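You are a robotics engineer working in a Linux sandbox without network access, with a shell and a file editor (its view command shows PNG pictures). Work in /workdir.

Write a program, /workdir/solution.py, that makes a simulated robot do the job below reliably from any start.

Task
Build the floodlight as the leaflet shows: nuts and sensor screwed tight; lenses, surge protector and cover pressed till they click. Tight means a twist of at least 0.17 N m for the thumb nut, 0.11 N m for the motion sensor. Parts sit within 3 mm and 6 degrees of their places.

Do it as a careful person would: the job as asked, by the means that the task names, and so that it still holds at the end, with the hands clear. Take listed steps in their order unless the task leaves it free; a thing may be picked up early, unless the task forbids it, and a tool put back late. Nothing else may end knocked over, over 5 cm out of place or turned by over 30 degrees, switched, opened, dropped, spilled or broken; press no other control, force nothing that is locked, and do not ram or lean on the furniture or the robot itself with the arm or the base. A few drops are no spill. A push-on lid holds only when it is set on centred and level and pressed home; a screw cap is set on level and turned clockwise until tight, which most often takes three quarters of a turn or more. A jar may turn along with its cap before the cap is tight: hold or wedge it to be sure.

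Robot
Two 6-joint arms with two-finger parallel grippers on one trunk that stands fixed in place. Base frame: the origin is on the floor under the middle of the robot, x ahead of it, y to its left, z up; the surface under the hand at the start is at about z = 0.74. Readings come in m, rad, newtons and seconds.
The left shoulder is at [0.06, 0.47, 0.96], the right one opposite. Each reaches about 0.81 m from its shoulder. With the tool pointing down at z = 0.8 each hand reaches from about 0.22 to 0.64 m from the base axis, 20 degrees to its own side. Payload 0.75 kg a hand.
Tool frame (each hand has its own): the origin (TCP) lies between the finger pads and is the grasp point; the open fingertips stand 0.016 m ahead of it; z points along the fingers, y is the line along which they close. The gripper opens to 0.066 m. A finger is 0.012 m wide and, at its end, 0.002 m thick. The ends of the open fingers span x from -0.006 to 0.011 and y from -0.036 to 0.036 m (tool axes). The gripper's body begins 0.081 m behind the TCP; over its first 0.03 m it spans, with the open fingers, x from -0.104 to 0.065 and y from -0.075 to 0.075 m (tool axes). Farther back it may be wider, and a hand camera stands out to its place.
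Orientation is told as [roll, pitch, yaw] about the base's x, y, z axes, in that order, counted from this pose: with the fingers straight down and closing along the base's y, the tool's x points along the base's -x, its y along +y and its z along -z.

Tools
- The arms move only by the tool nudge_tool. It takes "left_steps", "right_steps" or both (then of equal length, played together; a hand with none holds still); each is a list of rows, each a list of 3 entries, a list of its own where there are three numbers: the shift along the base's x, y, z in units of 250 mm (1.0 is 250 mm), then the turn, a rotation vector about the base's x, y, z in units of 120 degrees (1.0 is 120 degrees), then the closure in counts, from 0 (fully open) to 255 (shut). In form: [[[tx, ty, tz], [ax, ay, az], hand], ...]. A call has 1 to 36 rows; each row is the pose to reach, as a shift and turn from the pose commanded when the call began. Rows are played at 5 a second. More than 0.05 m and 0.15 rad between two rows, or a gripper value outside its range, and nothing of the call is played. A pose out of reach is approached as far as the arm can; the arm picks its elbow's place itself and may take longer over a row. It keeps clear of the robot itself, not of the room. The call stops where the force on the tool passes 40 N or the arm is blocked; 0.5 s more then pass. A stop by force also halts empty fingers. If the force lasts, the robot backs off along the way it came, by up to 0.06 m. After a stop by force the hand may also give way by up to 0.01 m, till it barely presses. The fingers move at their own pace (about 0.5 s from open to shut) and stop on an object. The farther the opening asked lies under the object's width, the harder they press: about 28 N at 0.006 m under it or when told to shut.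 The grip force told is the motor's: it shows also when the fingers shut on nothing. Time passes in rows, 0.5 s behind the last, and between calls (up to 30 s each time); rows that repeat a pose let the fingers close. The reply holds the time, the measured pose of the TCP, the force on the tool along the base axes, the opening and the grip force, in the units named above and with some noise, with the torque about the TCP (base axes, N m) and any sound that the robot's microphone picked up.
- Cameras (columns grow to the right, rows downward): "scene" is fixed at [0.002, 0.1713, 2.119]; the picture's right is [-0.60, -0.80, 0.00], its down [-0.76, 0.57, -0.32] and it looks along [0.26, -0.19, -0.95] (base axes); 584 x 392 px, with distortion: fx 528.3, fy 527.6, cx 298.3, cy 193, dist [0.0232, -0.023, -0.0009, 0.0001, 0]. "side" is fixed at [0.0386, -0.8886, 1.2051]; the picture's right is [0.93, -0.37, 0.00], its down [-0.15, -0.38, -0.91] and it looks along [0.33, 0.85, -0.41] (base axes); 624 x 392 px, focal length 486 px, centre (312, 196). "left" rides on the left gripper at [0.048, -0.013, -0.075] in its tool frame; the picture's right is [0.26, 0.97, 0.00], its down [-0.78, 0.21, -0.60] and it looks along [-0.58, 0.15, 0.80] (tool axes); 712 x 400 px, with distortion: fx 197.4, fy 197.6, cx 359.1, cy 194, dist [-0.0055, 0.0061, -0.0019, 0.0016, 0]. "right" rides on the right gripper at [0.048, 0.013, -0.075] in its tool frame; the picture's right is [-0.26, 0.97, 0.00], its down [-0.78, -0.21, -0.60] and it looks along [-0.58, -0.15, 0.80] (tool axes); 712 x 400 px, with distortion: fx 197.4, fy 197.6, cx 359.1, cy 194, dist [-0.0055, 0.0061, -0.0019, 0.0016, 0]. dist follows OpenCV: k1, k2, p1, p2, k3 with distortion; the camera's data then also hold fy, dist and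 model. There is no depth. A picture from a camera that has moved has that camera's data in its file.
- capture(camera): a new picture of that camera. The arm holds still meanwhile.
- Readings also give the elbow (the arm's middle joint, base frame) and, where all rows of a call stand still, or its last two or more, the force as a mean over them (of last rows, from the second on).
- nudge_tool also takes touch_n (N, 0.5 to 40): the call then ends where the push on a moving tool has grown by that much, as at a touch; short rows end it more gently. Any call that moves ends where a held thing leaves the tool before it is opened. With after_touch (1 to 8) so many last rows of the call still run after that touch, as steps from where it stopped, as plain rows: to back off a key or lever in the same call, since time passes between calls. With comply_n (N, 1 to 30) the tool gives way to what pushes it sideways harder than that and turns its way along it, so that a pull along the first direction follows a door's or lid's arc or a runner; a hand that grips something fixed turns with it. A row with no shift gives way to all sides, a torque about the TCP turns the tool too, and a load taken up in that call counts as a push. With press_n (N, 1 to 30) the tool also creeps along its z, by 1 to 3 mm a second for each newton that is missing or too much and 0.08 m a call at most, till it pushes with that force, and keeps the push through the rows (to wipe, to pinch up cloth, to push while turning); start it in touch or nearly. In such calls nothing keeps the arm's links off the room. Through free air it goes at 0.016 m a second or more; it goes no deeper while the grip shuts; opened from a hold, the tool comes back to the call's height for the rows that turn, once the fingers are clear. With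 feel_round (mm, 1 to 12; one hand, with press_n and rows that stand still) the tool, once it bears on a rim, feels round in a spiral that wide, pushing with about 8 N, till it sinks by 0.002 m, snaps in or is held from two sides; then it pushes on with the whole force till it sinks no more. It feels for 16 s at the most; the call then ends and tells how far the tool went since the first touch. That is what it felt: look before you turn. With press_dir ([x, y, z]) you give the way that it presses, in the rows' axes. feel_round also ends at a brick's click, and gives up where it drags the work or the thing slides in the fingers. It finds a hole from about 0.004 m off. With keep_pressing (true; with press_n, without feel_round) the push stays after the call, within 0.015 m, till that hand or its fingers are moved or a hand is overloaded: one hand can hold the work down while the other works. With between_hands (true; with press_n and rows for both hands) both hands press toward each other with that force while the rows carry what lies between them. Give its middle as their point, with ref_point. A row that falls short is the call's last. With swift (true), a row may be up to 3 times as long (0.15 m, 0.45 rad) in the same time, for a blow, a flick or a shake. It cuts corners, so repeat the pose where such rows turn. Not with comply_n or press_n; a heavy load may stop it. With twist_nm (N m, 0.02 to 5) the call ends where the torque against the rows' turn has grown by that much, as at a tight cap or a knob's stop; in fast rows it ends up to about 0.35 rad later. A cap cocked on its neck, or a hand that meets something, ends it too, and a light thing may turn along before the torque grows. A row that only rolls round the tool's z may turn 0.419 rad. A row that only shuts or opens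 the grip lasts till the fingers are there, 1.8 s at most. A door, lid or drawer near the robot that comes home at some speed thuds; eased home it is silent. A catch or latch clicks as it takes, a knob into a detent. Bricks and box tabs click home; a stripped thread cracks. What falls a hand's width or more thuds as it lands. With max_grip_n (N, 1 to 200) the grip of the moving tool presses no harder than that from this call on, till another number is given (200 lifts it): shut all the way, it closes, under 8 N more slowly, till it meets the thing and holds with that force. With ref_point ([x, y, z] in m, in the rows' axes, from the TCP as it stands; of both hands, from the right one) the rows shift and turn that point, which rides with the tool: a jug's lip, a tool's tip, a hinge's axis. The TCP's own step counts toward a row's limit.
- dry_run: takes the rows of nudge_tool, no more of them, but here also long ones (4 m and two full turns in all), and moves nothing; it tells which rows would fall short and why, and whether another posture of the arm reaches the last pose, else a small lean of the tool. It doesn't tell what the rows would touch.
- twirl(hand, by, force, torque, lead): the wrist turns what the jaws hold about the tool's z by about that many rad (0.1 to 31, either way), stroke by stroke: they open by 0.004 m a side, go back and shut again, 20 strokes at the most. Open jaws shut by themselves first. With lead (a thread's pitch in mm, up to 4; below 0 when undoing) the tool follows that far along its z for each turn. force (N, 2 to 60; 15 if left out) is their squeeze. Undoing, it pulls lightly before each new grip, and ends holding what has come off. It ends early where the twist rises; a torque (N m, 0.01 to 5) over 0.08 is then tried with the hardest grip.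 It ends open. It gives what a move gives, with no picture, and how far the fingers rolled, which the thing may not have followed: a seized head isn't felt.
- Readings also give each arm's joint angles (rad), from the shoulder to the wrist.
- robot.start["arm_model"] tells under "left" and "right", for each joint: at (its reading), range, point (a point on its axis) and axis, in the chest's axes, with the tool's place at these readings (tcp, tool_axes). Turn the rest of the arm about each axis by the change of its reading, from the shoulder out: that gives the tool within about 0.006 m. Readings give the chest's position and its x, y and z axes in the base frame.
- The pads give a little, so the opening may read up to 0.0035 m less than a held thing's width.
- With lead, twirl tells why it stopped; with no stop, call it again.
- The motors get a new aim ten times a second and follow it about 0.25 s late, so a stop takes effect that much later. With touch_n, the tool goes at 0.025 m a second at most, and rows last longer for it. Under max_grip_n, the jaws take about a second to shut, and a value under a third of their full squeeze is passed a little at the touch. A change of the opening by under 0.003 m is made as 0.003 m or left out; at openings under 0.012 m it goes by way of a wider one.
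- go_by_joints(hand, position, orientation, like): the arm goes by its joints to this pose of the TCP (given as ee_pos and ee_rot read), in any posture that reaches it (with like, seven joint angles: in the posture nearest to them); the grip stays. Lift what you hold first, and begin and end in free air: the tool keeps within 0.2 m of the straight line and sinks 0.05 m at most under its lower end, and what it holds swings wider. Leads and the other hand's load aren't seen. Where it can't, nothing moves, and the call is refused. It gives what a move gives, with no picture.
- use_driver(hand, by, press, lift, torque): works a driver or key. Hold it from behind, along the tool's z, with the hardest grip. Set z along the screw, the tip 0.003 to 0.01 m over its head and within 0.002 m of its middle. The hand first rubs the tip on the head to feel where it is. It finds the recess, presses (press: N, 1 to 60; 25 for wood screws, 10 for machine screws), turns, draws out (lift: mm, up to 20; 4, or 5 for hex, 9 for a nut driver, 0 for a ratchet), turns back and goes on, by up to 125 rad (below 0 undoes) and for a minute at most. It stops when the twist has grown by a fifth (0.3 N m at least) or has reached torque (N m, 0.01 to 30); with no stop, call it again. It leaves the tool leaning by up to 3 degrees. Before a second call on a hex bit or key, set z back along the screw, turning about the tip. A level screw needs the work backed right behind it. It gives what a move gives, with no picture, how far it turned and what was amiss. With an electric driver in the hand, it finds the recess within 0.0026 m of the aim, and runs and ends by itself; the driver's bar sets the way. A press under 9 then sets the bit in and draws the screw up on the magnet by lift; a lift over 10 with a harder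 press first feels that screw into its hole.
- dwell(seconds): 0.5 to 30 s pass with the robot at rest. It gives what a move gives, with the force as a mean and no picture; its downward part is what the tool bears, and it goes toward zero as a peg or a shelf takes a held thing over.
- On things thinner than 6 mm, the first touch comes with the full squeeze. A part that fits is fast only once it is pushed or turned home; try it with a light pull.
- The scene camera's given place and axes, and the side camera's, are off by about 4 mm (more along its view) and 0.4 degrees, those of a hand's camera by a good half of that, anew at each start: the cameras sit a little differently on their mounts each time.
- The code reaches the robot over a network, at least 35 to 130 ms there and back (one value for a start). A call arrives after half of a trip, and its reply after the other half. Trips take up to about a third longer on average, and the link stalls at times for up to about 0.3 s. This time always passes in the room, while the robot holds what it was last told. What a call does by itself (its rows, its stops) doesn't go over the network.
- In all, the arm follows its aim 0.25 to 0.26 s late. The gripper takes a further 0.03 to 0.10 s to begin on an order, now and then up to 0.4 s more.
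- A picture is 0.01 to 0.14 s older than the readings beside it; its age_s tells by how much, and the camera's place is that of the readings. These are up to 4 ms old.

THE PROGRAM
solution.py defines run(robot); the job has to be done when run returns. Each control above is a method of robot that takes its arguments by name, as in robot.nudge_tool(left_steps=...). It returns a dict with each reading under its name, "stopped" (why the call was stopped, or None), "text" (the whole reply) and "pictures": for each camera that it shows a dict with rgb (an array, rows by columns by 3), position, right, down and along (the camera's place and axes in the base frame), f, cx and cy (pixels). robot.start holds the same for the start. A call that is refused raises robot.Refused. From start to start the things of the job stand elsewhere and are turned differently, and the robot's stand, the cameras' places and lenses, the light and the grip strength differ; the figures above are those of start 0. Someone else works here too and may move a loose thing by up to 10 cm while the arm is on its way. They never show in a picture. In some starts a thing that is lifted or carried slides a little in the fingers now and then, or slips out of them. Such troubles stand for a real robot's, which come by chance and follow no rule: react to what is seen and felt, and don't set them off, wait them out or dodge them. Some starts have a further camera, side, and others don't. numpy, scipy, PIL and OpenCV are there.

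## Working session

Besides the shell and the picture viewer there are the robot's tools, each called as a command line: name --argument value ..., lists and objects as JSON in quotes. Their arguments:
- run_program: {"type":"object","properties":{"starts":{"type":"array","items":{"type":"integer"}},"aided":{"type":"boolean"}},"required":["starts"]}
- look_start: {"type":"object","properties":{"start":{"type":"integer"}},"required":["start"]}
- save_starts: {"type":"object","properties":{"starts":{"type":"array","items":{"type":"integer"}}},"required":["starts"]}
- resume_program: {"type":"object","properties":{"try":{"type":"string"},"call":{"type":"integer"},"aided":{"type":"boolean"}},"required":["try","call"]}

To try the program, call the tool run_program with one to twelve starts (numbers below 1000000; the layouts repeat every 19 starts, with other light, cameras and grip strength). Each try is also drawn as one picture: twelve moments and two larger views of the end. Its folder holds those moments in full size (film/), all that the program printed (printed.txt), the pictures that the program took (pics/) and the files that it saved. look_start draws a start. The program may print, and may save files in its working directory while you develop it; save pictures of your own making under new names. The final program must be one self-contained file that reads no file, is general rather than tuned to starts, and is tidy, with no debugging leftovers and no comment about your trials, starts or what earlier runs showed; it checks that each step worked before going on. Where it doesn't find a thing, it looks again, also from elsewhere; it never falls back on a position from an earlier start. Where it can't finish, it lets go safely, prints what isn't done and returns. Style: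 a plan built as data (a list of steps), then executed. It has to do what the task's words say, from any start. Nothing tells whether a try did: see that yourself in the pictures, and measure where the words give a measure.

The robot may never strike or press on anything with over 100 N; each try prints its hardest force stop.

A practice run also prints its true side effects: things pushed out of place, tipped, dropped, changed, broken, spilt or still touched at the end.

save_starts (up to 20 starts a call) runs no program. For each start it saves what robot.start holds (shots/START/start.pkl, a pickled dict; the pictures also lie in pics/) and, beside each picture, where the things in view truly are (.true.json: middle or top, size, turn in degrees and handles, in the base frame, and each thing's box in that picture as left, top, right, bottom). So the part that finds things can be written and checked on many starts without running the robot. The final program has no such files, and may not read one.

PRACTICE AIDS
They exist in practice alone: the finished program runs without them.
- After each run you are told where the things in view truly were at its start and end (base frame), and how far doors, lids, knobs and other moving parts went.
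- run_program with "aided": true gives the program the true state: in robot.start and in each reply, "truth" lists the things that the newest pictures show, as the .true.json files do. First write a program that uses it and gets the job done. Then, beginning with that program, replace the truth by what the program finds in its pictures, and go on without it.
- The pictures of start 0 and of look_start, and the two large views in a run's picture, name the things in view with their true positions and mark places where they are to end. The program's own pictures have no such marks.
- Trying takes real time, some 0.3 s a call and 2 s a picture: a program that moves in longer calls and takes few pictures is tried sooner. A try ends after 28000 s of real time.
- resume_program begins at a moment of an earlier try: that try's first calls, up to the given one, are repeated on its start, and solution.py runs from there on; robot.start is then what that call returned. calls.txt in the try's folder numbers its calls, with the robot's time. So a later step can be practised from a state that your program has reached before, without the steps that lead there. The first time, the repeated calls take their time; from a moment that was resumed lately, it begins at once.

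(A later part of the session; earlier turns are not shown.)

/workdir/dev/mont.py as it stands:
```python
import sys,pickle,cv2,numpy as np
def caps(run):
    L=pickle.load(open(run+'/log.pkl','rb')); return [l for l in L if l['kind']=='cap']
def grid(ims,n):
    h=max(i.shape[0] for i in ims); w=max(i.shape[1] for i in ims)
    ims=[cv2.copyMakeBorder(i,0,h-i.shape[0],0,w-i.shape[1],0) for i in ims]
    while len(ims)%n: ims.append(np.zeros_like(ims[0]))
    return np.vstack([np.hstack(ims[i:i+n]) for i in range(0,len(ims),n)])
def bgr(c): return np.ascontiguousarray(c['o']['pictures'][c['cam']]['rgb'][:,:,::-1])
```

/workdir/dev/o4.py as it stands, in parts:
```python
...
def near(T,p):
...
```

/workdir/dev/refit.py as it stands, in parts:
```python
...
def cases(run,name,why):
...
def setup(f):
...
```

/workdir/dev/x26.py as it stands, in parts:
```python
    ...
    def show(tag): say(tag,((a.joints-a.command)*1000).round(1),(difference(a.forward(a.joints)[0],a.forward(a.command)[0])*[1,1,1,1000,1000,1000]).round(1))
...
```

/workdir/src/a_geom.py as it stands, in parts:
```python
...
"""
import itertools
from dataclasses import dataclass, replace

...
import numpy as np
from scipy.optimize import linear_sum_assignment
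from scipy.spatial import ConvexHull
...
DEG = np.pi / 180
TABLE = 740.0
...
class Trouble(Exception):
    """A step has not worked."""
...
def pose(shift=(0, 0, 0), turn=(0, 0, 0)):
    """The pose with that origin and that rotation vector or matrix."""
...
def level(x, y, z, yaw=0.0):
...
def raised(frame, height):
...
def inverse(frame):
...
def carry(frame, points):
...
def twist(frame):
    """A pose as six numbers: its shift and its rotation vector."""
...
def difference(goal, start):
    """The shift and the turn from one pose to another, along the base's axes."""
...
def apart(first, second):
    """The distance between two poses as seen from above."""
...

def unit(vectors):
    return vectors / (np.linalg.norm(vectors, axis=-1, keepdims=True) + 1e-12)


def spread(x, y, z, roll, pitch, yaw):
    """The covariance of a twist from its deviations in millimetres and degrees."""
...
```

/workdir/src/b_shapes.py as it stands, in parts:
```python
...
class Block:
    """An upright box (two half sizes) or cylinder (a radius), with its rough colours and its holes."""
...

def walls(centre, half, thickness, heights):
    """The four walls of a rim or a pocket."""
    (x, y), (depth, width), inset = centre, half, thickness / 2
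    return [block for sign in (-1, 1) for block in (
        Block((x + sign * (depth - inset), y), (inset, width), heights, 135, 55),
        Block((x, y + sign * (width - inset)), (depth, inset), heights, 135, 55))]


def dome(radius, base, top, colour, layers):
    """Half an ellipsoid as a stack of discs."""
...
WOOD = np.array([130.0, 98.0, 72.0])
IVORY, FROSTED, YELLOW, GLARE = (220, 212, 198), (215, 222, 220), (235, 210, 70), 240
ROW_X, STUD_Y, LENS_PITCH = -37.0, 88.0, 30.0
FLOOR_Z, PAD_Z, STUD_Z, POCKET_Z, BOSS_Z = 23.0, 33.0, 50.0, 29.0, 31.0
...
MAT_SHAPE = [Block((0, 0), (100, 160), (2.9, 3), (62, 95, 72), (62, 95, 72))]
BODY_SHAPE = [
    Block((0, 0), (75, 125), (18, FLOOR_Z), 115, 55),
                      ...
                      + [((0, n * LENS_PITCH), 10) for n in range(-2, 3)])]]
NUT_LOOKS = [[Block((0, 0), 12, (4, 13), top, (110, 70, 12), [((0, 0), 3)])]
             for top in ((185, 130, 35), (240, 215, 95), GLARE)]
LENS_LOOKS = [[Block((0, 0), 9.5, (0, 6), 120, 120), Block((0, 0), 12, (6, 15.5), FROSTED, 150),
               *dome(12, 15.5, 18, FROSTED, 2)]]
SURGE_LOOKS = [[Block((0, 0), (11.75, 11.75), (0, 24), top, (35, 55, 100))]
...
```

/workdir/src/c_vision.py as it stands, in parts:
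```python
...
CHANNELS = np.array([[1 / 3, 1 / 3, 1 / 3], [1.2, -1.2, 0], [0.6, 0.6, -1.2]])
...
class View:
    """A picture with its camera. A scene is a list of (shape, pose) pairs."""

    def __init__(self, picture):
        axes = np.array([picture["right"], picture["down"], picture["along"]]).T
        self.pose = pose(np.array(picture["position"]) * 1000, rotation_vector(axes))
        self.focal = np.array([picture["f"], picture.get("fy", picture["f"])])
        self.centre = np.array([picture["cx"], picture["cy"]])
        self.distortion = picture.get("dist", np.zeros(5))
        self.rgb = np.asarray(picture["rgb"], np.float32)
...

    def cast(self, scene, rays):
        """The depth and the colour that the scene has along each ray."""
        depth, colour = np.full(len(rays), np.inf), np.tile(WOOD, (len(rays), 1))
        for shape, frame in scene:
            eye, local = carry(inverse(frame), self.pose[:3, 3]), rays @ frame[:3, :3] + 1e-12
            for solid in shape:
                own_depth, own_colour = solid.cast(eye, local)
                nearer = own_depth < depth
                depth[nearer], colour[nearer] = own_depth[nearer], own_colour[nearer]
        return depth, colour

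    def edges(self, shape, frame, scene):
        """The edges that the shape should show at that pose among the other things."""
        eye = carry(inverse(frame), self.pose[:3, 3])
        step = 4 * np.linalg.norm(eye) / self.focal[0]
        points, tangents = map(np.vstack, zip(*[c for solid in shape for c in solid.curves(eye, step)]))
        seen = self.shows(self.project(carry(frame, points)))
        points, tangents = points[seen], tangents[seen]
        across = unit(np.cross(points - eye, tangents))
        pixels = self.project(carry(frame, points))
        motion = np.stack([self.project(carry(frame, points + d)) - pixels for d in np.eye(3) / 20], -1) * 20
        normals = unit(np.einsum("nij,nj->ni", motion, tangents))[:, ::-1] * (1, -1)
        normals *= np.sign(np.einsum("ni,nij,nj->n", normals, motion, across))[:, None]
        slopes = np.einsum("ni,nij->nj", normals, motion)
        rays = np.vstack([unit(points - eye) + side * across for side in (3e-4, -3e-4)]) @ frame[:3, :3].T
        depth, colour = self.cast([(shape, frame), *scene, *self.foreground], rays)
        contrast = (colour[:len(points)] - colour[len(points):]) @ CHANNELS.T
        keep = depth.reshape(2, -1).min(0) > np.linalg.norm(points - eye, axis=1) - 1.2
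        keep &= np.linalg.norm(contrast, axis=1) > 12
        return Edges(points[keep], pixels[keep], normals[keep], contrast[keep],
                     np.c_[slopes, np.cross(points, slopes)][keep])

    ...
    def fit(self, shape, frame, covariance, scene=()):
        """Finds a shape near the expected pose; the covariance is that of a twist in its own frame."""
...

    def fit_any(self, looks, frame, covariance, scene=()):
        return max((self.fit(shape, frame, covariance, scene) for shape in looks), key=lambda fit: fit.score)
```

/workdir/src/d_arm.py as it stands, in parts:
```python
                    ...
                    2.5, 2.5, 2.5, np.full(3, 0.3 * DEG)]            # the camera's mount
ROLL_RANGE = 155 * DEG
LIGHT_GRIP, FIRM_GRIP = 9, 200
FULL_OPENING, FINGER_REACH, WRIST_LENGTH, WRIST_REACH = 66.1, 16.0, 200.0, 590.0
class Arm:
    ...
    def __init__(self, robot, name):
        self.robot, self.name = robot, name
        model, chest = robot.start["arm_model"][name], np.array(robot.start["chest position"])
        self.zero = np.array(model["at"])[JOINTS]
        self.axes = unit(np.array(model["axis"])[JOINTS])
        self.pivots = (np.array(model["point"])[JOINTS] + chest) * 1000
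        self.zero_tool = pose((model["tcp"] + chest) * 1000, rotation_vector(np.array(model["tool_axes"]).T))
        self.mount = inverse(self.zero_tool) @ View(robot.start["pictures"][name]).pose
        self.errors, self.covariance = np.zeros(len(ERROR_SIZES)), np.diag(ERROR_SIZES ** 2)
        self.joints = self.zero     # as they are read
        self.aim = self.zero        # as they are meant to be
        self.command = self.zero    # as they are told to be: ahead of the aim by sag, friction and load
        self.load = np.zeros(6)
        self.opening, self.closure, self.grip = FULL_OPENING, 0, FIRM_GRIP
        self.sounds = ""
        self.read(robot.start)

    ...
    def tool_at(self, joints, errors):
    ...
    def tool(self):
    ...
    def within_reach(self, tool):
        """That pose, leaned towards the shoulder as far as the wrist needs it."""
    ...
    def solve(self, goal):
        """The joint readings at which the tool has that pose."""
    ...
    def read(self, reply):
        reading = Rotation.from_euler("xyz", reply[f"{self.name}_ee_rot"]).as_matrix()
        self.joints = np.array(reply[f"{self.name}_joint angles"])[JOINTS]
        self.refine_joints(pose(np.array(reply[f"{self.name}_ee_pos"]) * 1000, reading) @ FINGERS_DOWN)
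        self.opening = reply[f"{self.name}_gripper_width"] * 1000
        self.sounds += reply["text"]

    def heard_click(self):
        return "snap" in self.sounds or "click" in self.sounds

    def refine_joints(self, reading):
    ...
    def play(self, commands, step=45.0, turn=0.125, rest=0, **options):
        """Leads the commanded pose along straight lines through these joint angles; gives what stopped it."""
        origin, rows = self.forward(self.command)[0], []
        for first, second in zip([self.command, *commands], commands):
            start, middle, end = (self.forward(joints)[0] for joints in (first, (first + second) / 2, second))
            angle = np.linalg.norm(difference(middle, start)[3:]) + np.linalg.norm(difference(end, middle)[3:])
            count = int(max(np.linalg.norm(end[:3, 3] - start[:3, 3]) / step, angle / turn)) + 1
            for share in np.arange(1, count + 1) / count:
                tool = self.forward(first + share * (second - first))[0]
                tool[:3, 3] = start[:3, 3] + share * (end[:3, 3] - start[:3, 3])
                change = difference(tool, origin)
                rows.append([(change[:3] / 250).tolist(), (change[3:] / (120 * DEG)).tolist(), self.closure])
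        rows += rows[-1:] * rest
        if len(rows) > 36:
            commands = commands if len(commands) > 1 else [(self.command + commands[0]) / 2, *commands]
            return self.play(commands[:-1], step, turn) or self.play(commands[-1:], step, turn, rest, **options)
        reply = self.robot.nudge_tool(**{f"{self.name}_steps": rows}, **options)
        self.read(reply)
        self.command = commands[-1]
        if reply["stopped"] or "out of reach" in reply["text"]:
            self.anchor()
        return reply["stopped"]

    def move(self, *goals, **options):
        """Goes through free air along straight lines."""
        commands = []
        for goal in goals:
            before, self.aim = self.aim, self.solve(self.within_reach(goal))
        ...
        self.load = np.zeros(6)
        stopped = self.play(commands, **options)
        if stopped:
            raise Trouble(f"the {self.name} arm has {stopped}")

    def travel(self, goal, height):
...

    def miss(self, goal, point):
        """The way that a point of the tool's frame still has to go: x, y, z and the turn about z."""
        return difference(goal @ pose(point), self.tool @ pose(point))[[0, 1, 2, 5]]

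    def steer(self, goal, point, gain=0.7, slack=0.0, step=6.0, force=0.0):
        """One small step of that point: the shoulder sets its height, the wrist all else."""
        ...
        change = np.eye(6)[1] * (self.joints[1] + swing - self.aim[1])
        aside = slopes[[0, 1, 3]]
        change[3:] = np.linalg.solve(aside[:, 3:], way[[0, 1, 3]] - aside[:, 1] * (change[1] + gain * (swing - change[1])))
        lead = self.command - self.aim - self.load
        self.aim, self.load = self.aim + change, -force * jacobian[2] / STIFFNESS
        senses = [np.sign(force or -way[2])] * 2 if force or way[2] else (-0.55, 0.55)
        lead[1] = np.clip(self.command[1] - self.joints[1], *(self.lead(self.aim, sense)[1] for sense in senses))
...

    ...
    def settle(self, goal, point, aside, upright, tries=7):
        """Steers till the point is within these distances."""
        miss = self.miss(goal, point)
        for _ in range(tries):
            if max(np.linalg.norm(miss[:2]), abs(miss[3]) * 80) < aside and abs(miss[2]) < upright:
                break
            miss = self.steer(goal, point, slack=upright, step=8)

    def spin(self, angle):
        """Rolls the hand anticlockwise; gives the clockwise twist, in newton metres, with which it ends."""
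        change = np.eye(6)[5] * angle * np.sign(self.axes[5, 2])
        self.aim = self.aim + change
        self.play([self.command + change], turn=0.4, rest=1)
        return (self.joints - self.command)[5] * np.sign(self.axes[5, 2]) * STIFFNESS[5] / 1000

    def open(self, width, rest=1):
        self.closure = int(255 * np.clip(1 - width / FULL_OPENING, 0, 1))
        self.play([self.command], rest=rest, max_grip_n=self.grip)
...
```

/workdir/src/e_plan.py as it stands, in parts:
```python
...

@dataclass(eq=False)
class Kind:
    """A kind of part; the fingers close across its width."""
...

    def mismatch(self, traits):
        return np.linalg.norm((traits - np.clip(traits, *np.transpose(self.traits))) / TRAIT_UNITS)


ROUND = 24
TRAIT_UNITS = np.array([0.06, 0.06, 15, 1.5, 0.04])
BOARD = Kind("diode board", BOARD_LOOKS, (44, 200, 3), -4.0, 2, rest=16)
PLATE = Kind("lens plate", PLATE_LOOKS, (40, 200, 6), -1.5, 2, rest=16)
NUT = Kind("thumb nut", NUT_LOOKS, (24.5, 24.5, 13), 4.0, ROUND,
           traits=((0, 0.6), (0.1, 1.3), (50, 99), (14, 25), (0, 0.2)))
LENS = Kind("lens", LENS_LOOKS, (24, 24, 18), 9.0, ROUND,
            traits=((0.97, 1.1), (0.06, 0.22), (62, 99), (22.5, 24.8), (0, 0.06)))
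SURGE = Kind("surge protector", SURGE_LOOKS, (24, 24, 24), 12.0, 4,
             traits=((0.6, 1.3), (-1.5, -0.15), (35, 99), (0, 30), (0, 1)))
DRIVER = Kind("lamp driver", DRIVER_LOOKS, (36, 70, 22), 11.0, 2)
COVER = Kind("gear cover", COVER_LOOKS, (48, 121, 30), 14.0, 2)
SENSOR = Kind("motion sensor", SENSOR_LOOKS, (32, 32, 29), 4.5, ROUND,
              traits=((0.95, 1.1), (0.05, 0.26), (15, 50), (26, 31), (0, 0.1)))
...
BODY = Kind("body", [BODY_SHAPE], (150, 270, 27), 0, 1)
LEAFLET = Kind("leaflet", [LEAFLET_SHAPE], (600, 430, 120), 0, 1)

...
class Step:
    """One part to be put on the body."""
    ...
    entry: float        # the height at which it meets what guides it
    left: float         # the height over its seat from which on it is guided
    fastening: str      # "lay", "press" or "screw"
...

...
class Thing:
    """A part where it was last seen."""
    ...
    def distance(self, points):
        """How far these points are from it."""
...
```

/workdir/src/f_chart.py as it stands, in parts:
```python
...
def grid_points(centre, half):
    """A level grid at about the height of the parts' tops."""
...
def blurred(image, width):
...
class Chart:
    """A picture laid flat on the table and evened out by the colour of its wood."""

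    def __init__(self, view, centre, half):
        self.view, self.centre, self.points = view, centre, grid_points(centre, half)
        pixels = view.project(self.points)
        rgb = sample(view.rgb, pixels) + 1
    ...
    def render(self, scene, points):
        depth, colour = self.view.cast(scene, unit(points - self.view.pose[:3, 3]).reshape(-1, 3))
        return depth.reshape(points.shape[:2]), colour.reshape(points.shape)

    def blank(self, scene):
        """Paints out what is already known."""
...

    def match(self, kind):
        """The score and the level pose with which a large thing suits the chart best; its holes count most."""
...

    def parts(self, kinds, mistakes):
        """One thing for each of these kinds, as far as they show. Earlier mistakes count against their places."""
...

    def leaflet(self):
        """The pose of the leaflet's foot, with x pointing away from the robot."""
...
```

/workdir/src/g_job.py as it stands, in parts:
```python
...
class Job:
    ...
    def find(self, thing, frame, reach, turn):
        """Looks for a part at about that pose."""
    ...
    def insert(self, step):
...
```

```bash
cd /workdir && python3 dev/pic.py 024_start0 196 024_start5 161 024_start7 204 024_start8 110 c=100 w=4 s=4 && cp v/a.png v/b.png && python3 dev/pic.py 024_start0 196 024_start5 161 024_start7 204 024_start8 110 c=100 w=4 s=4 raw=1 && python3 -c "
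import cv2,numpy as np
cv2.imwrite('v/a.png',np.vstack([cv2.imread('v/a.png'),cv2.imread('v/b.png')]))"
```

```text
Traceback (most recent call last):
  File "/workdir/dev/pic.py", line 9, in <module>
    n=int(a); c=[l for l in L if l['kind']=='call' and l['n']==n][0]; cam,p=list(c['o']['pictures'].items())[0]; v=View(p)
                                                                            ~~~~~~~~~~~~~~~~~~~~~~~~~~~~~~~~^^^
IndexError: list index out of range
```

View /workdir/v/a.png

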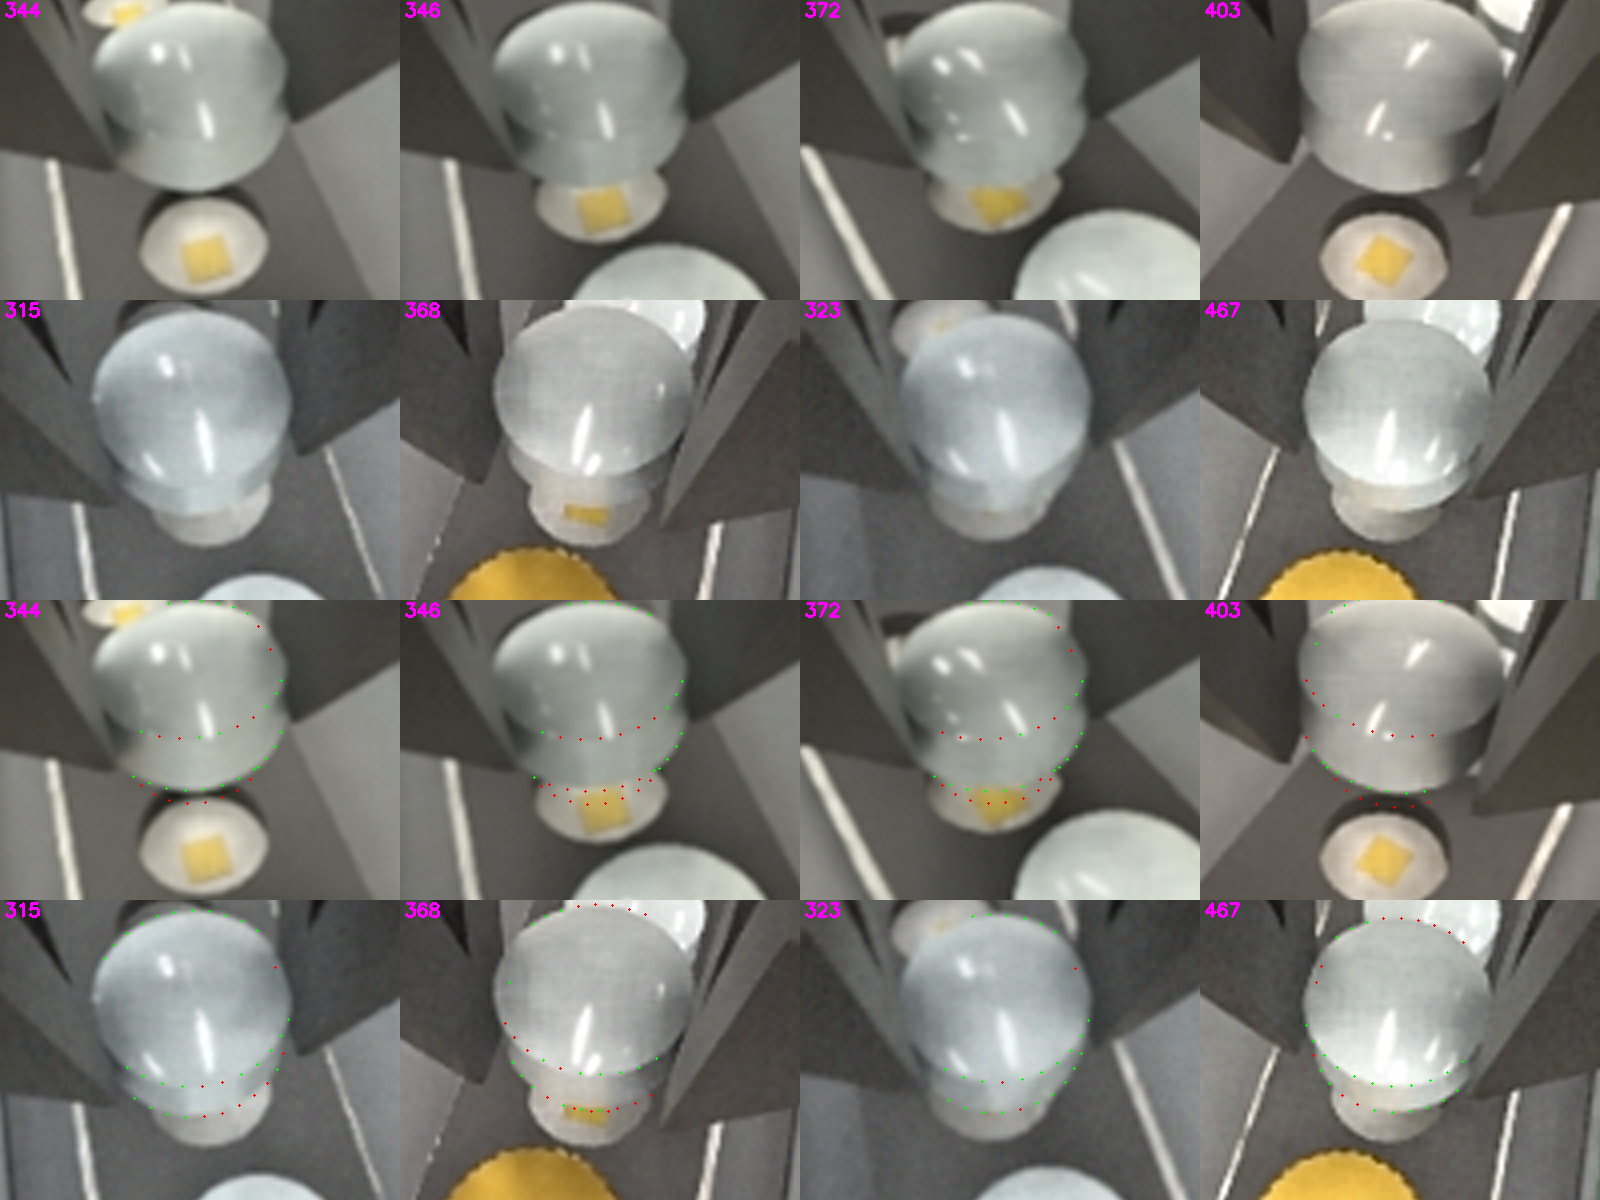

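```bash
cd /workdir && rm v/a.png; python3 dev/pic.py 024_start0 196 024_start5 161 024_start7 204 c=110 w=4 s=4 && cp v/a.png v/b.png && python3 dev/pic.py 024_start0 196 024_start5 161 024_start7 204 c=110 w=4 s=4 raw=1 && python3 -c "
import cv2,numpy as np
cv2.imwrite('v/a.png',np.vstack([cv2.imread('v/a.png'),cv2.imread('v/b.png')]))"
```

```text
(no output)
```

View /workdir/v/a.png

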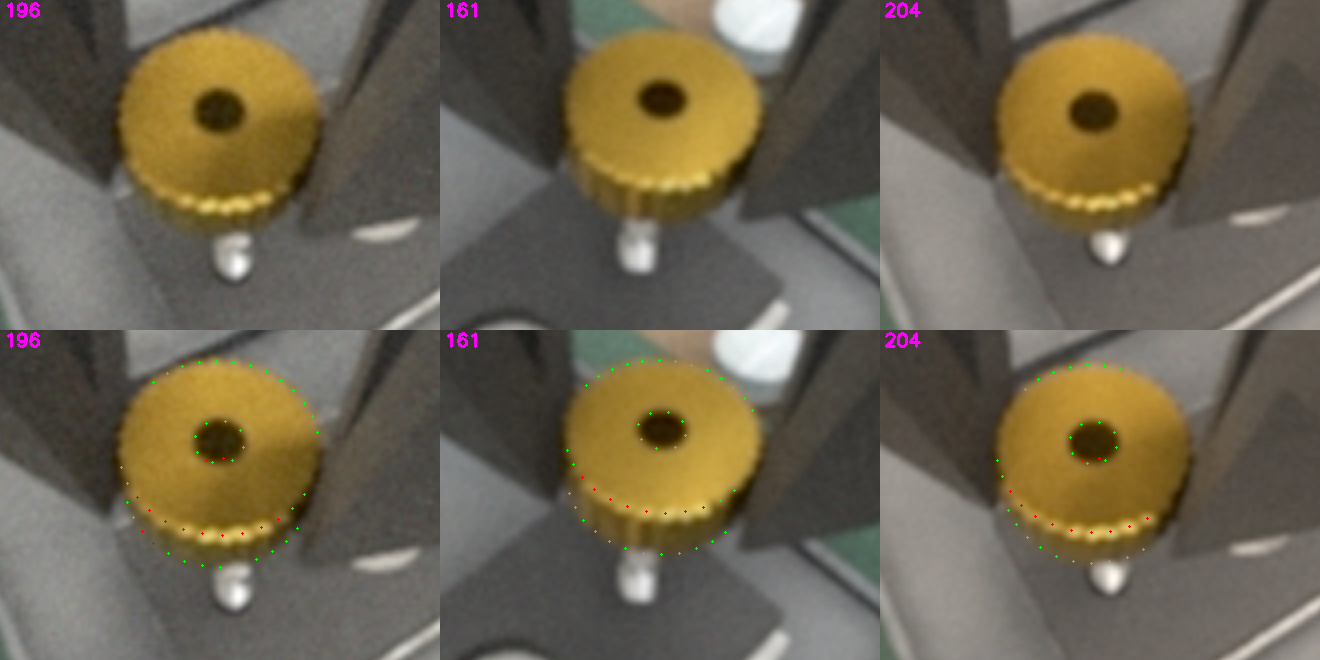

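```bash
cd /workdir/dev && cat > r4.py <<'EOF'
from refit import *
name=sys.argv[1]
def nut(p,i): 
    top=((185,130,35),(240,215,95),GLARE)[i]; h=[((0,0),p[4])]
    return [Block((0,0),p[0],(p[1],p[2]),top,(110,70,12),h),Block((0,0),p[3],(12.9,13),top,top,[((0,0),p[4]+.1)]),Block((0,0),p[4]+.3,(12,13),top,(60,40,10),h)]
def lens(p,i): return [Block((0,0),7,(0,6),120,120),Block((0,0),p[0],(p[1],p[2]),FROSTED,195),*dome(p[3],p[2],p[4],FROSTED,3)]
make,p={'nut':(nut,[12.2,4,12.2,11.4,3]),'lens':(lens,[12,6,15.5,12,18])}[name]
sets={}
for w,k in(('sight_part',18),('find',12),('inspect',8)):
    F=[f for f in cases('024',name,w) if f['score']>.55 and not(f['tag'].startswith('0:') and f['n']>350)]; sets[w]=[(f,*setup(f)) for f in F[::max(1,len(F)//k)]]
def ev(p,show=False):
    tot=0
    for w,F in sets.items():
        R=[]
        for f,v,asm in F:
            fr=f['frame'].copy(); cov=f['cov']
            if w=='find': fr[:2,3]=f['pose'][:2,3]; cov=spread(1,1,1,.3,.3,.01)
            r=v.fit(make(p,int(f['shape'][-1])),fr,cov,[(asm,f['body'])] if w!='find' else [(MAT_SHAPE,f['mat'])]); R.append([r.score,*twist(inverse(fr)@r.pose)[:3]])
        R=np.array(R); tot+=R[:,0].mean()*(2 if w=='sight_part' else 1)-.05*R[:,3].mean()**2
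        if show: print(w,R.mean(0),R[:,0].min().round(2))
    return tot
p=np.array(p,float); best=ev(p,True)
for step in(.5,.25):
    for i in range(len(p)):
        for s in(1,-1):
            moved=False
            while True:
                q=p.copy(); q[i]+=s*step; e=ev(q)
                if e>best+.003: p,best,moved=q,e,True
                else: break
            if moved: break
print(name,p,best); ev(p,True)
EOF
(OMP_NUM_THREADS=1 timeout 560 python3 r4.py nut > /tmp/n.txt 2>&1 &) ; OMP_NUM_THREADS=1 timeout 560 python3 r4.py lens; sleep 5; cat /tmp/n.txt
```

```text
sight_part [ 0.75 -0.06  0.13 -0.14] 0.57
find [ 0.93 -0.    0.02 -0.44] 0.7
inspect [ 0.87 -0.34  0.08  0.25] 0.75
lens [12.    6.5  15.25 12.5  17.  ] 3.388764063626414
sight_part [ 0.8  -0.07  0.08  0.05] 0.63
find [ 0.93 -0.   -0.02 -0.24] 0.7
inspect [ 0.88 -0.35  0.06  0.49] 0.73
sight_part [ 0.84 -0.03  0.21  0.53] 0.76
find [ 0.89 -0.02  0.29 -0.3 ] 0.78
inspect [ 0.76  0.06 -0.31 -0.18] 0.74
nut [11.95  4.   11.7  11.9   3.25] 3.4785576381230214
sight_part [ 0.88 -0.05  0.14  0.37] 0.8
find [ 0.91  0.    0.09 -0.12] 0.79
inspect [ 0.82 -0.01 -0.13  0.35] 0.77
```

```bash
cd /workdir/dev && sed -e "s/^make,p=.*/make,p=(lambda p,i:[Block((0,0),p[0],(p[1],p[2]),((185,130,35),(240,215,95),GLARE)[i],(110,70,12),[((0,0),p[3])])]),[12.3,4.3,12.4,3.2]/" r4.py > r5.py && OMP_NUM_THREADS=1 timeout 560 python3 r5.py nut
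```

```text
sight_part [ 0.87 -0.07  0.41  0.12] 0.78
find [ 0.9  -0.04  0.41 -0.6 ] 0.76
inspect [ 0.8   0.14 -0.46 -0.92] 0.76
nut [12.3  3.8 11.9  3.2] 3.4142109786747277
sight_part [ 0.87 -0.07  0.51  0.43] 0.77
find [ 0.91 -0.04  0.53 -0.4 ] 0.77
inspect [ 0.8   0.15 -0.49 -0.55] 0.76
```

```bash
cd /workdir && grep -A30 "^START" layouts.txt | grep -E "diode board|floodlight body|lens plate" | awk '{printf "%s %s %s %s | ", $2,$3,$4,$9; if (NR%3==0) print ""}' | head -19; python3 - <<'EOF'
import sys; sys.path.insert(0,'dev')
from lib import *
ims=[]
for s in (3,9):
    L=pickle.load(open(f'runs/024_start{s}/log.pkl','rb'))
    C=[l for l in L if l['kind']=='call' and l['name']=='capture']
    f=[l for l in L if l['kind']=='fit' and l['shape'].startswith('plate')][0]
    c=[l for l in C if l['n']==f['n']][0]; a=list(c['o']['pictures'].values())[0]['rgb'][::-1,::-1,::-1]
    sc=[l for l in C if 'scene' in l['o']['pictures']][4]
    ch=Chart(View(sc['o']['pictures']['scene']),(470,0),(290,600)); b=np.clip(ch.rgb,0,255).astype(np.uint8)[::-1,::-1,::-1]
    ims.append(np.hstack([a,cv2.resize(b,(826,400),interpolation=cv2.INTER_CUBIC)]))
cv2.imwrite('v/a.png',np.vstack(ims))
EOF
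```

```text
board [0.392, 0.252, 0.0 | body [0.422, -0.001, -90.0 | plate [0.392, 0.328, 0.0 | 
board [0.392, 0.352, 0.0 | body [0.422, 0.099, -90.0 | plate [0.392, 0.428, 0.0 | 
board [0.395, 0.357, 0.0 | body [0.422, 0.099, -90.0 | plate [0.392, 0.428, 0.0 | 
board [0.392, 0.252, 0.0 | body [0.422, -0.001, -90.0 | plate [0.392, 0.328, 0.0 | 
board [0.392, 0.352, 0.0 | body [0.422, 0.099, -90.0 | plate [0.389, 0.415, 0.0 | 
board [0.392, 0.302, 0.0 | body [0.422, 0.049, -90.0 | plate [0.392, 0.378, 0.0 | 
board [0.342, 0.152, 0.0 | body [0.372, -0.101, -90.0 | plate [0.342, 0.228, 0.0 | 
board [0.392, 0.252, 0.0 | body [0.422, -0.001, -90.0 | plate [0.39, 0.315, 3.0 | 
board [0.392, 0.252, 0.0 | body [0.422, -0.001, -90.0 | plate [0.392, 0.328, 0.0 | 
board [0.392, 0.352, 0.0 | body [0.422, 0.099, -90.0 | plate [0.392, 0.428, 0.0 | 
board [0.392, 0.152, 0.0 | body [0.422, -0.101, -90.0 | plate [0.392, 0.228, 0.0 | 
board [0.392, 0.352, 0.0 | body [0.422, 0.099, -90.0 | plate [0.392, 0.428, 0.0 | 
board [0.342, 0.202, 0.0 | body [0.372, -0.051, -90.0 | plate [0.34, 0.269, 4.0 | 
board [0.392, 0.252, 0.0 | body [0.422, -0.001, -90.0 | plate [0.392, 0.328, 0.0 | 
board [0.392, 0.302, 0.0 | body [0.422, 0.049, -90.0 | plate [0.392, 0.378, 0.0 | 
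board [0.395, 0.358, 4.0 | body [0.422, 0.099, -90.0 | plate [0.392, 0.428, 0.0 | 
board [0.392, 0.202, 0.0 | body [0.422, -0.051, -90.0 | plate [0.392, 0.278, 0.0 | 
board [0.392, 0.252, 0.0 | body [0.422, -0.001, -90.0 | plate [0.395, 0.32, -5.0 | 
board [0.392, 0.352, 0.0 | body [0.422, 0.099, -90.0 | plate [0.392, 0.428, 0.0 | 
```

View /workdir/v/a.png

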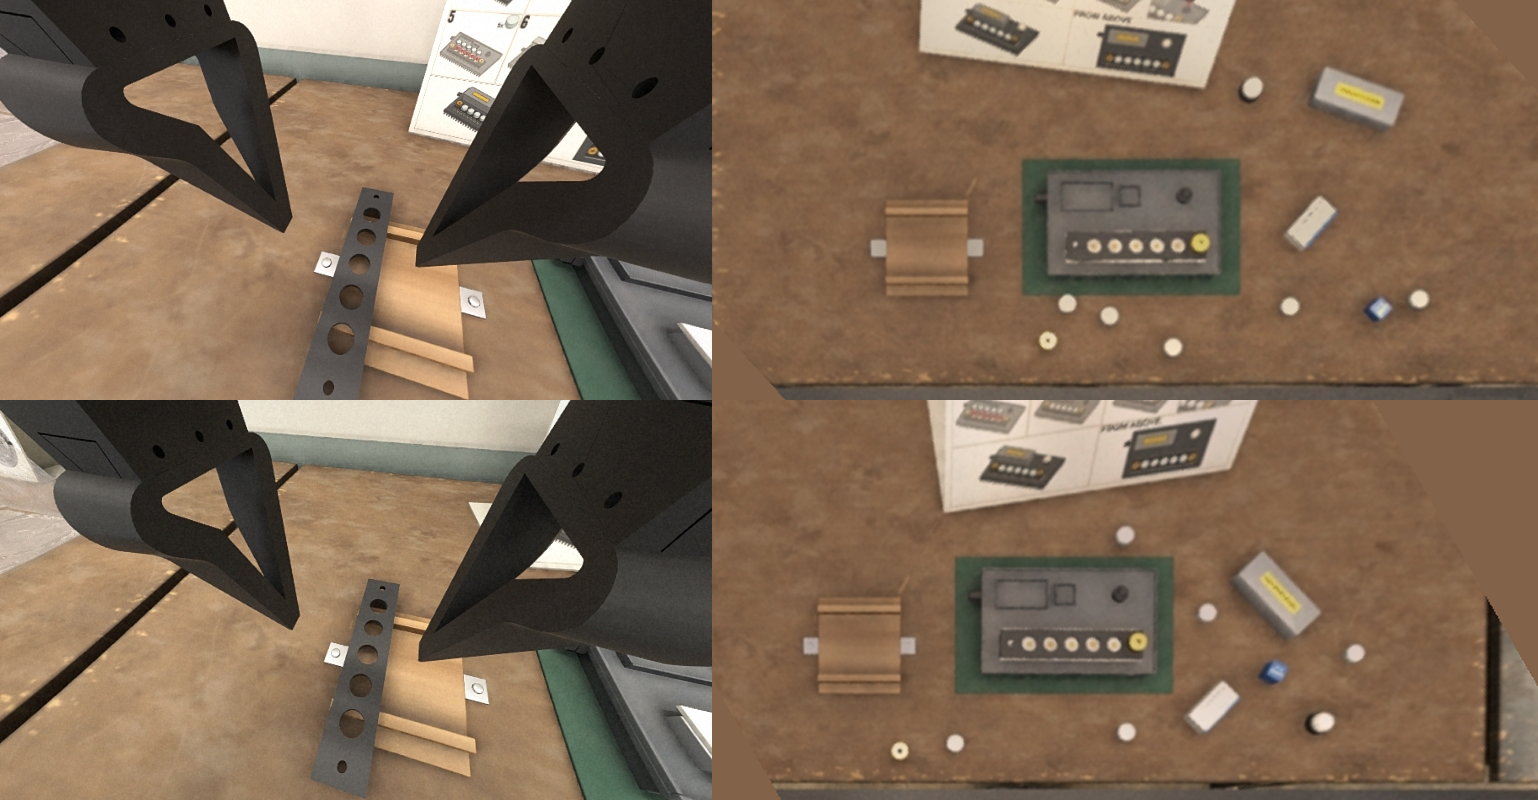

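```bash
cd /workdir && cp -r src src_024 && python3 - <<'EOF'
import re
def sub(f,a,b):
    s=open(f).read(); assert s.count(a)==1,(f,a,s.count(a)); open(f,'w').write(s.replace(a,b))
f='src/a_geom.py'
sub(f,'import itertools\n','import contextlib\nimport itertools\nimport re\n')
sub(f,'import linear_sum_assignment','import linear_sum_assignment, linprog')
sub(f,'''def unit(vectors):''','''def near(first, second, distance, angle):
    miss = difference(first, second)
    return np.linalg.norm(miss[:3]) < distance and np.linalg.norm(miss[3:]) < angle


def unit(vectors):''')

f='src/b_shapes.py'
sub(f,'''NUT_LOOKS = [[Block((0, 0), 12, (4, 13), top, (110, 70, 12), [((0, 0), 3)])]
             for top in ((185, 130, 35), (240, 215, 95), GLARE)]
LENS_LOOKS = [[Block((0, 0), 9.5, (0, 6), 120, 120), Block((0, 0), 12, (6, 15.5), FROSTED, 150),
               *dome(12, 15.5, 18, FROSTED, 2)]]''','''NUT_LOOKS = [[Block((0, 0), 12, (4, 11.7), top, (110, 70, 12)), Block((0, 0), 11.9, (11.7, 13), top, top),
              Block((0, 0), 3.2, (13, 13.05), (60, 40, 10))] for top in ((185, 130, 35), (240, 215, 95), GLARE)]
LENS_LOOKS = [[Block((0, 0), 7, (0, 6.4), 120, 120), Block((0, 0), 12, (6.4, 15.3), FROSTED, 195),
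               *dome(12.5, 15.3, 17.1, FROSTED, 3)]]''')
sub(f,'''def walls(centre''','''def cast(scene, eye, rays):
    """The depth and the colour that a scene, a list of (shape, pose) pairs, has along each ray."""
    depth, colour = np.full(len(rays), np.inf), np.tile(WOOD, (len(rays), 1))
    for shape, frame in scene:
        local_eye, local_rays = carry(inverse(frame), eye), rays @ frame[:3, :3] + 1e-12
        for solid in shape:
            own_depth, own_colour = solid.cast(local_eye, local_rays)
            nearer = own_depth < depth
            depth[nearer], colour[nearer] = own_depth[nearer], own_colour[nearer]
    return depth, colour


def walls(centre''')
sub(f,'''BODY_SHAPE = [''','''RACK_SHAPE = [Block((0, 0), (60, 70), (0, 6), WOOD), *[Block((0, y), (60, 5), (6, 16), WOOD) for y in (-50, 50)]]
BODY_SHAPE = [''')

f='src/c_vision.py'
s=open(f).read()
a=s.index('    def cast(self, scene, rays):'); b=s.index('    def edges(self')
s=s[:a]+s[b:]
s=s.replace('self.cast([(shape, frame), *scene, *self.foreground], rays)','cast([(shape, frame), *scene, *self.foreground], self.pose[:3, 3], rays)')
s=s.replace('"""A picture with its camera. A scene is a list of (shape, pose) pairs."""','"""A picture with its camera."""')
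a=s.index('    def fit_any(')
s=s[:a]+'''    def find(self, looks, guesses, scene=()):
        """Tries guesses, each a pose and a covariance, till one convinces; a later one has to be clearly better."""
        best = None
        for frame, covariance in guesses:
            fit = max((self.fit(shape, frame, covariance, scene) for shape in looks), key=lambda fit: fit.score)
            if best is None or fit.score > best.score + 0.1:
                best = fit
            if best.score > 0.75:
                break
        return best

'''
open(f,'w').write(s)

f='src/d_arm.py'
sub(f,'''        self.sounds = ""\n''','''        self.clicked = False\n''')
sub(f,'''        self.sounds += reply["text"]

    def heard_click(self):
        return "snap" in self.sounds or "click" in self.sounds
''','''        self.listen(reply)

    def listen(self, reply):
        """A part clicks as it goes home, and pops if it comes out again."""
        for sound in re.findall(r"\\b(snap|click|pop)\\b", reply["text"]):
            self.clicked = sound != "pop"
''')
sub(f,'''        self.sounds += reply["text"]\n        view''','''        self.listen(reply)\n        view''')
sub(f,'''through these joint angles; gives what stopped it."""''','''through these joint angles."""''')
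sub(f,'''            return self.play(commands[:-1], step, turn) or self.play(commands[-1:], step, turn, rest, **options)
''','''            self.play(commands[:len(commands) // 2], step, turn)
            self.play(commands[len(commands) // 2:], step, turn, rest, **options)
            return
''')
sub(f,'''        return reply["stopped"]
''','''        if reply["stopped"]:
            raise Trouble(f"the {self.name} arm has {reply['stopped']}")
''')
sub(f,'''        stopped = self.play(commands, **options)
        if stopped:
            raise Trouble(f"the {self.name} arm has {stopped}")
''','''        self.play(commands, **options)
''')
sub(f,'''    def miss(self, goal, point):''','''    def way(self, goal, step):
        """Poses on the straight way to that one, both ends included."""
        start, turn = self.tool[:3, 3], self.solve(self.within_reach(goal)) - self.joints
        return [pose(start + share * (goal[:3, 3] - start), self.tool_at(self.joints + share * turn, self.errors)[:3, :3])
                for share in np.linspace(0, 1, 2 + int(apart(self.tool, goal) / step))]

    def miss(self, goal, point):''')
sub(f,'''    def steer(self''','''    def within(self, goal, point, aside, upright):
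        miss = self.miss(goal, point)
        return max(np.linalg.norm(miss[:2]), abs(miss[3]) * 80) < aside and abs(miss[2]) < upright

    def steer(self''')
sub(f,'''        aside = slopes[[0, 1, 3]]
        change[3:] = np.linalg.solve(aside[:, 3:], way[[0, 1, 3]] - aside[:, 1] * (change[1] + gain * (swing - change[1])))
''','''        drift = slopes[:, 1] * (change[1] + gain * (swing - change[1]))
        change[3:] = np.linalg.solve(slopes[[0, 1, 3], 3:], (way - drift)[[0, 1, 3]])
        strain = (self.command - self.load - self.joints)[3:]
        change[3:] = np.clip(change[3:], -WRIST_STRAIN - strain, WRIST_STRAIN - strain)
''')
sub(f,'(-0.55, 0.55)','(-0.35, 0.35)')
sub(f,'ROLL_RANGE = 155 * DEG\n','ROLL_RANGE, WRIST_STRAIN = 155 * DEG, 2.6 * DEG\n')
sub(f,'''        miss = self.miss(goal, point)
        for _ in range(tries):
            if max(np.linalg.norm(miss[:2]), abs(miss[3]) * 80) < aside and abs(miss[2]) < upright:
                break
            miss = self.steer(goal, point, slack=upright, step=8)
''','''        for _ in range(tries):
            if not self.within(goal, point, aside, upright):
                self.steer(goal, point, slack=upright, step=8)

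    def lower(self, goal, point):
        """Lowers the point till it rests, and insists only while it is in line; gives the way that is left."""
        height, aside, stalls = np.inf, 0.0, 0
        while height > 0.3 and stalls < (2 if aside < 1.4 else 1):
            self.steer(raised(goal, -2), point, gain=0, step=5, force=1 + 3 * stalls)
            miss = self.miss(goal, point)
            stalls = stalls + 1 if height + miss[2] < 0.6 else 0
            height, aside = -miss[2], np.linalg.norm(miss[:2])
        return max(height, 0) + aside
''')

f='src/e_plan.py'
sub(f,'PLATE_LOOKS, (40, 200, 6), -1.5,','PLATE_LOOKS, (40, 200, 6), 0.0,')
sub(f,'''    def mismatch(self, traits):
        return np.linalg.norm((traits - np.clip(traits, *np.transpose(self.traits))) / TRAIT_UNITS)
''','''    def mismatch(self, traits):
        return np.linalg.norm((traits - np.clip(traits, *np.transpose(self.traits))) / TRAIT_UNITS)

    def underside(self, step):
        """Points all over its underside."""
        xs, ys = (np.linspace(-side / 2, side / 2, 2 + int(side / step)) for side in self.size[:2])
        return np.array(list(itertools.product(xs, ys, [0.0])))

    def doubt(self, x, y, z, roll, pitch, yaw):
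        return spread(x, y, z, roll, pitch, yaw if self.turns < ROUND else 0.01)
''')
sub(f,'''LEAFLET = Kind''','''RACK = Kind("rack", [RACK_SHAPE], (165, 140, 16), 0, 2)
LEAFLET = Kind''')
s=open(f).read()
a=s.index('    left: float  '); b=s.index('@dataclass(eq=False)\nclass Thing')
s=s[:a]+'''    left: float         # how near its seat it is once it is guided
    fastening: str      # "lay", "press" or "screw"
    lean: float         # how far the hand may lean at the seat
    torque: float = 0   # the twist, in newton metres, at which it is tight
    turns: float = 0    # how many turns its thread runs freely


PLAN = [
    Step(BOARD, (ROW_X, 0, PAD_Z), STUD_Z, 7, "lay", 23 * DEG),
    Step(PLATE, (ROW_X, 0, PAD_Z + 3), STUD_Z, 7, "lay", 23 * DEG),
    *[Step(NUT, (ROW_X, y, PAD_Z + 9), STUD_Z, 7.4, "screw", 5 * DEG, 0.17, 6) for y in (-STUD_Y, STUD_Y)],
    *[Step(LENS, (ROW_X, n * LENS_PITCH, PAD_Z + 3), PAD_Z + 9, 3.3, "press", 17 * DEG) for n in range(-2, 3)],
    Step(SURGE, (38, 6, FLOOR_Z), POCKET_Z, 3.5, "press", 17 * DEG),
    Step(DRIVER, (38, 68, FLOOR_Z), POCKET_Z, 2.9, "lay", 23 * DEG),
    Step(COVER, (38, 48.5, FLOOR_Z), FLOOR_Z + 24, 8.5, "press", 17 * DEG),
    Step(SENSOR, (38, -72, BOSS_Z), BOSS_Z + 9.5, 8.5, "screw", 9 * DEG, 0.11, 3),
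]


'''+s[b:]
open(f,'w').write(s)

f='src/f_chart.py'
sub(f,'''    """A picture laid flat on the table and evened out by the colour of its wood."""

    def __init__(self, view, centre, half):
        self.view, self.centre, self.points = view, centre, grid_points(centre, half)
''','''    """A picture laid flat on the table and evened out by the colour of its wood."""

    def __init__(self, view, centre=(470, 0), half=(290, 600)):
        self.view, self.centre, self.points = view, centre, grid_points(centre, half)
''')
sub(f,'''        depth, colour = self.view.cast(scene, unit(points - self.view.pose[:3, 3]).reshape(-1, 3))
''','''        eye = self.view.pose[:3, 3]
        depth, colour = cast(scene, eye, unit(points - eye).reshape(-1, 3))
''')
sub(f,'''    def match(self, kind):''','''    def blank_unchanged(self, earlier):
        change = np.linalg.norm(blurred(np.log((self.rgb + 30) / (earlier.rgb + 30)), 1.5) @ CHANNELS.T, axis=-1)
        self.rgb[blurred(change > np.maximum(0.08, 0.3 * cv2.dilate(change, np.ones((7, 7)))), 3) < 0.55] = WOOD

    def match(self, kind):''')
s=open(f).read()
a=s.index('    def parts(self'); b=s.index('    def leaflet(self')
s=s[:a]+'''    def parts(self, kinds, mistakes, least_score, most_mismatch, clutter=None):
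        """One thing for each of these kinds, as far as they show. Earlier mistakes count against their places."""
        things = []
        for kind in sorted((kind for kind in kinds if not kind.traits), key=lambda kind: -kind.size[1]):
            score, frame = self.match(kind)
            if sum(thing.kind is kind and apart(thing.pose, frame) < 20 for thing in mistakes) > 2:
                self.blank([(kind.looks[0], frame)])
                score, frame = self.match(kind)
            if score > least_score:
                things.append(Thing(kind, frame))
                self.blank([(kind.looks[0], frame)])
        small = [kind for kind in kinds if kind.traits]
        spots = [(level(*point[:2], TABLE), traits) for point, traits in self.spots()
                 if clutter is None or clutter.distance(point) > 4]
        costs = np.array([[min(1, kind.mismatch(traits) / most_mismatch + 0.3 * sum(
            thing.kind is kind and apart(thing.pose, frame) < 18 for thing in mistakes))
            for frame, traits in spots] for kind in small]).reshape(len(small), len(spots))
        return things + [Thing(small[row], spots[column][0])
                         for row, column in zip(*linear_sum_assignment(costs)) if costs[row, column] < 1]

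'''+s[b:]
open(f,'w').write(s)
EOF
cat dev/o4.py | head -50
```

```text
from lib import *
import time
F={}; ims=[]
def near(T,p):
    t=min(T,key=lambda t:np.linalg.norm(np.array(t['centre'][:2])*1000-p[:2])); return t,np.linalg.norm(np.array(t['centre'][:2])*1000-p[:2])
for s in map(int,sys.argv[1:]):
    t0=time.time(); v=View(start(s)['pictures']['scene']); c=Chart(v,(470,0),(290,600)); T=truth(s); out=[]
    lf=c.leaflet();
    if lf is not None: c.blank([(LEAFLET_SHAPE,lf)])
    else: out.append('NOLEAF')
    sc,f=c.match(MAT); fit=v.fit(MAT.looks[0],f,spread(4,4,.1,.01,.01,3)); out.append('body %.2f %.2f %.1f'%(sc,fit.score,heading(fit.pose)/DEG))
    c.blank([(BODY_SHAPE,fit.pose)]); c.blank_mat(); t1=time.time()
    out.append("plate %.2f"%c.match(PLATE)[0]); P=c.parts([s_.kind for s_ in PLAN],[]); out.append('%d found %.1fs'%(len(P),time.time()-t1))
    for p in P:
        t,d=near(T,p.pose[:3,3])
        if d>25 or not t['name'].endswith(p.kind.name): out.append('BAD %s->%s'%(p.kind.name,t['name'] if d<25 else p.pose[:2,3]))
    im=np.clip(c.rgb,0,255).astype(np.uint8)[:,:,::-1].copy()
    for p,tr in c.spots():
        t,d=near(T,p); tag=any(np.linalg.norm(np.array(b['centre'][:2])*1000+(-30,y)-p[:2])<20 for b in T if 'body' in b['name'] for y in(222,360))
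        F.setdefault('tag' if tag else t['name'] if d<22 else '-',[]).append(tr); cv2.circle(im,tuple(int(x) for x in((p-c.points[0,0])[1::-1]/2)),12,(0,0,255))
    if len(out)>2 or len(P)<13: ims.append(im[::-1,::-1].copy()); cv2.putText(ims[-1],str(s),(5,20),0,.7,(0,255,255),2)
    print(s,'%.0fs'%(time.time()-t0),' | '.join(out))
for k in sorted(F): print(k,len(F[k]),np.percentile(F[k],[3,10,50,90,97],axis=0).T.round(2).tolist())
cv2.imwrite('/workdir/v/a.png',grid(ims[:12],3))
```

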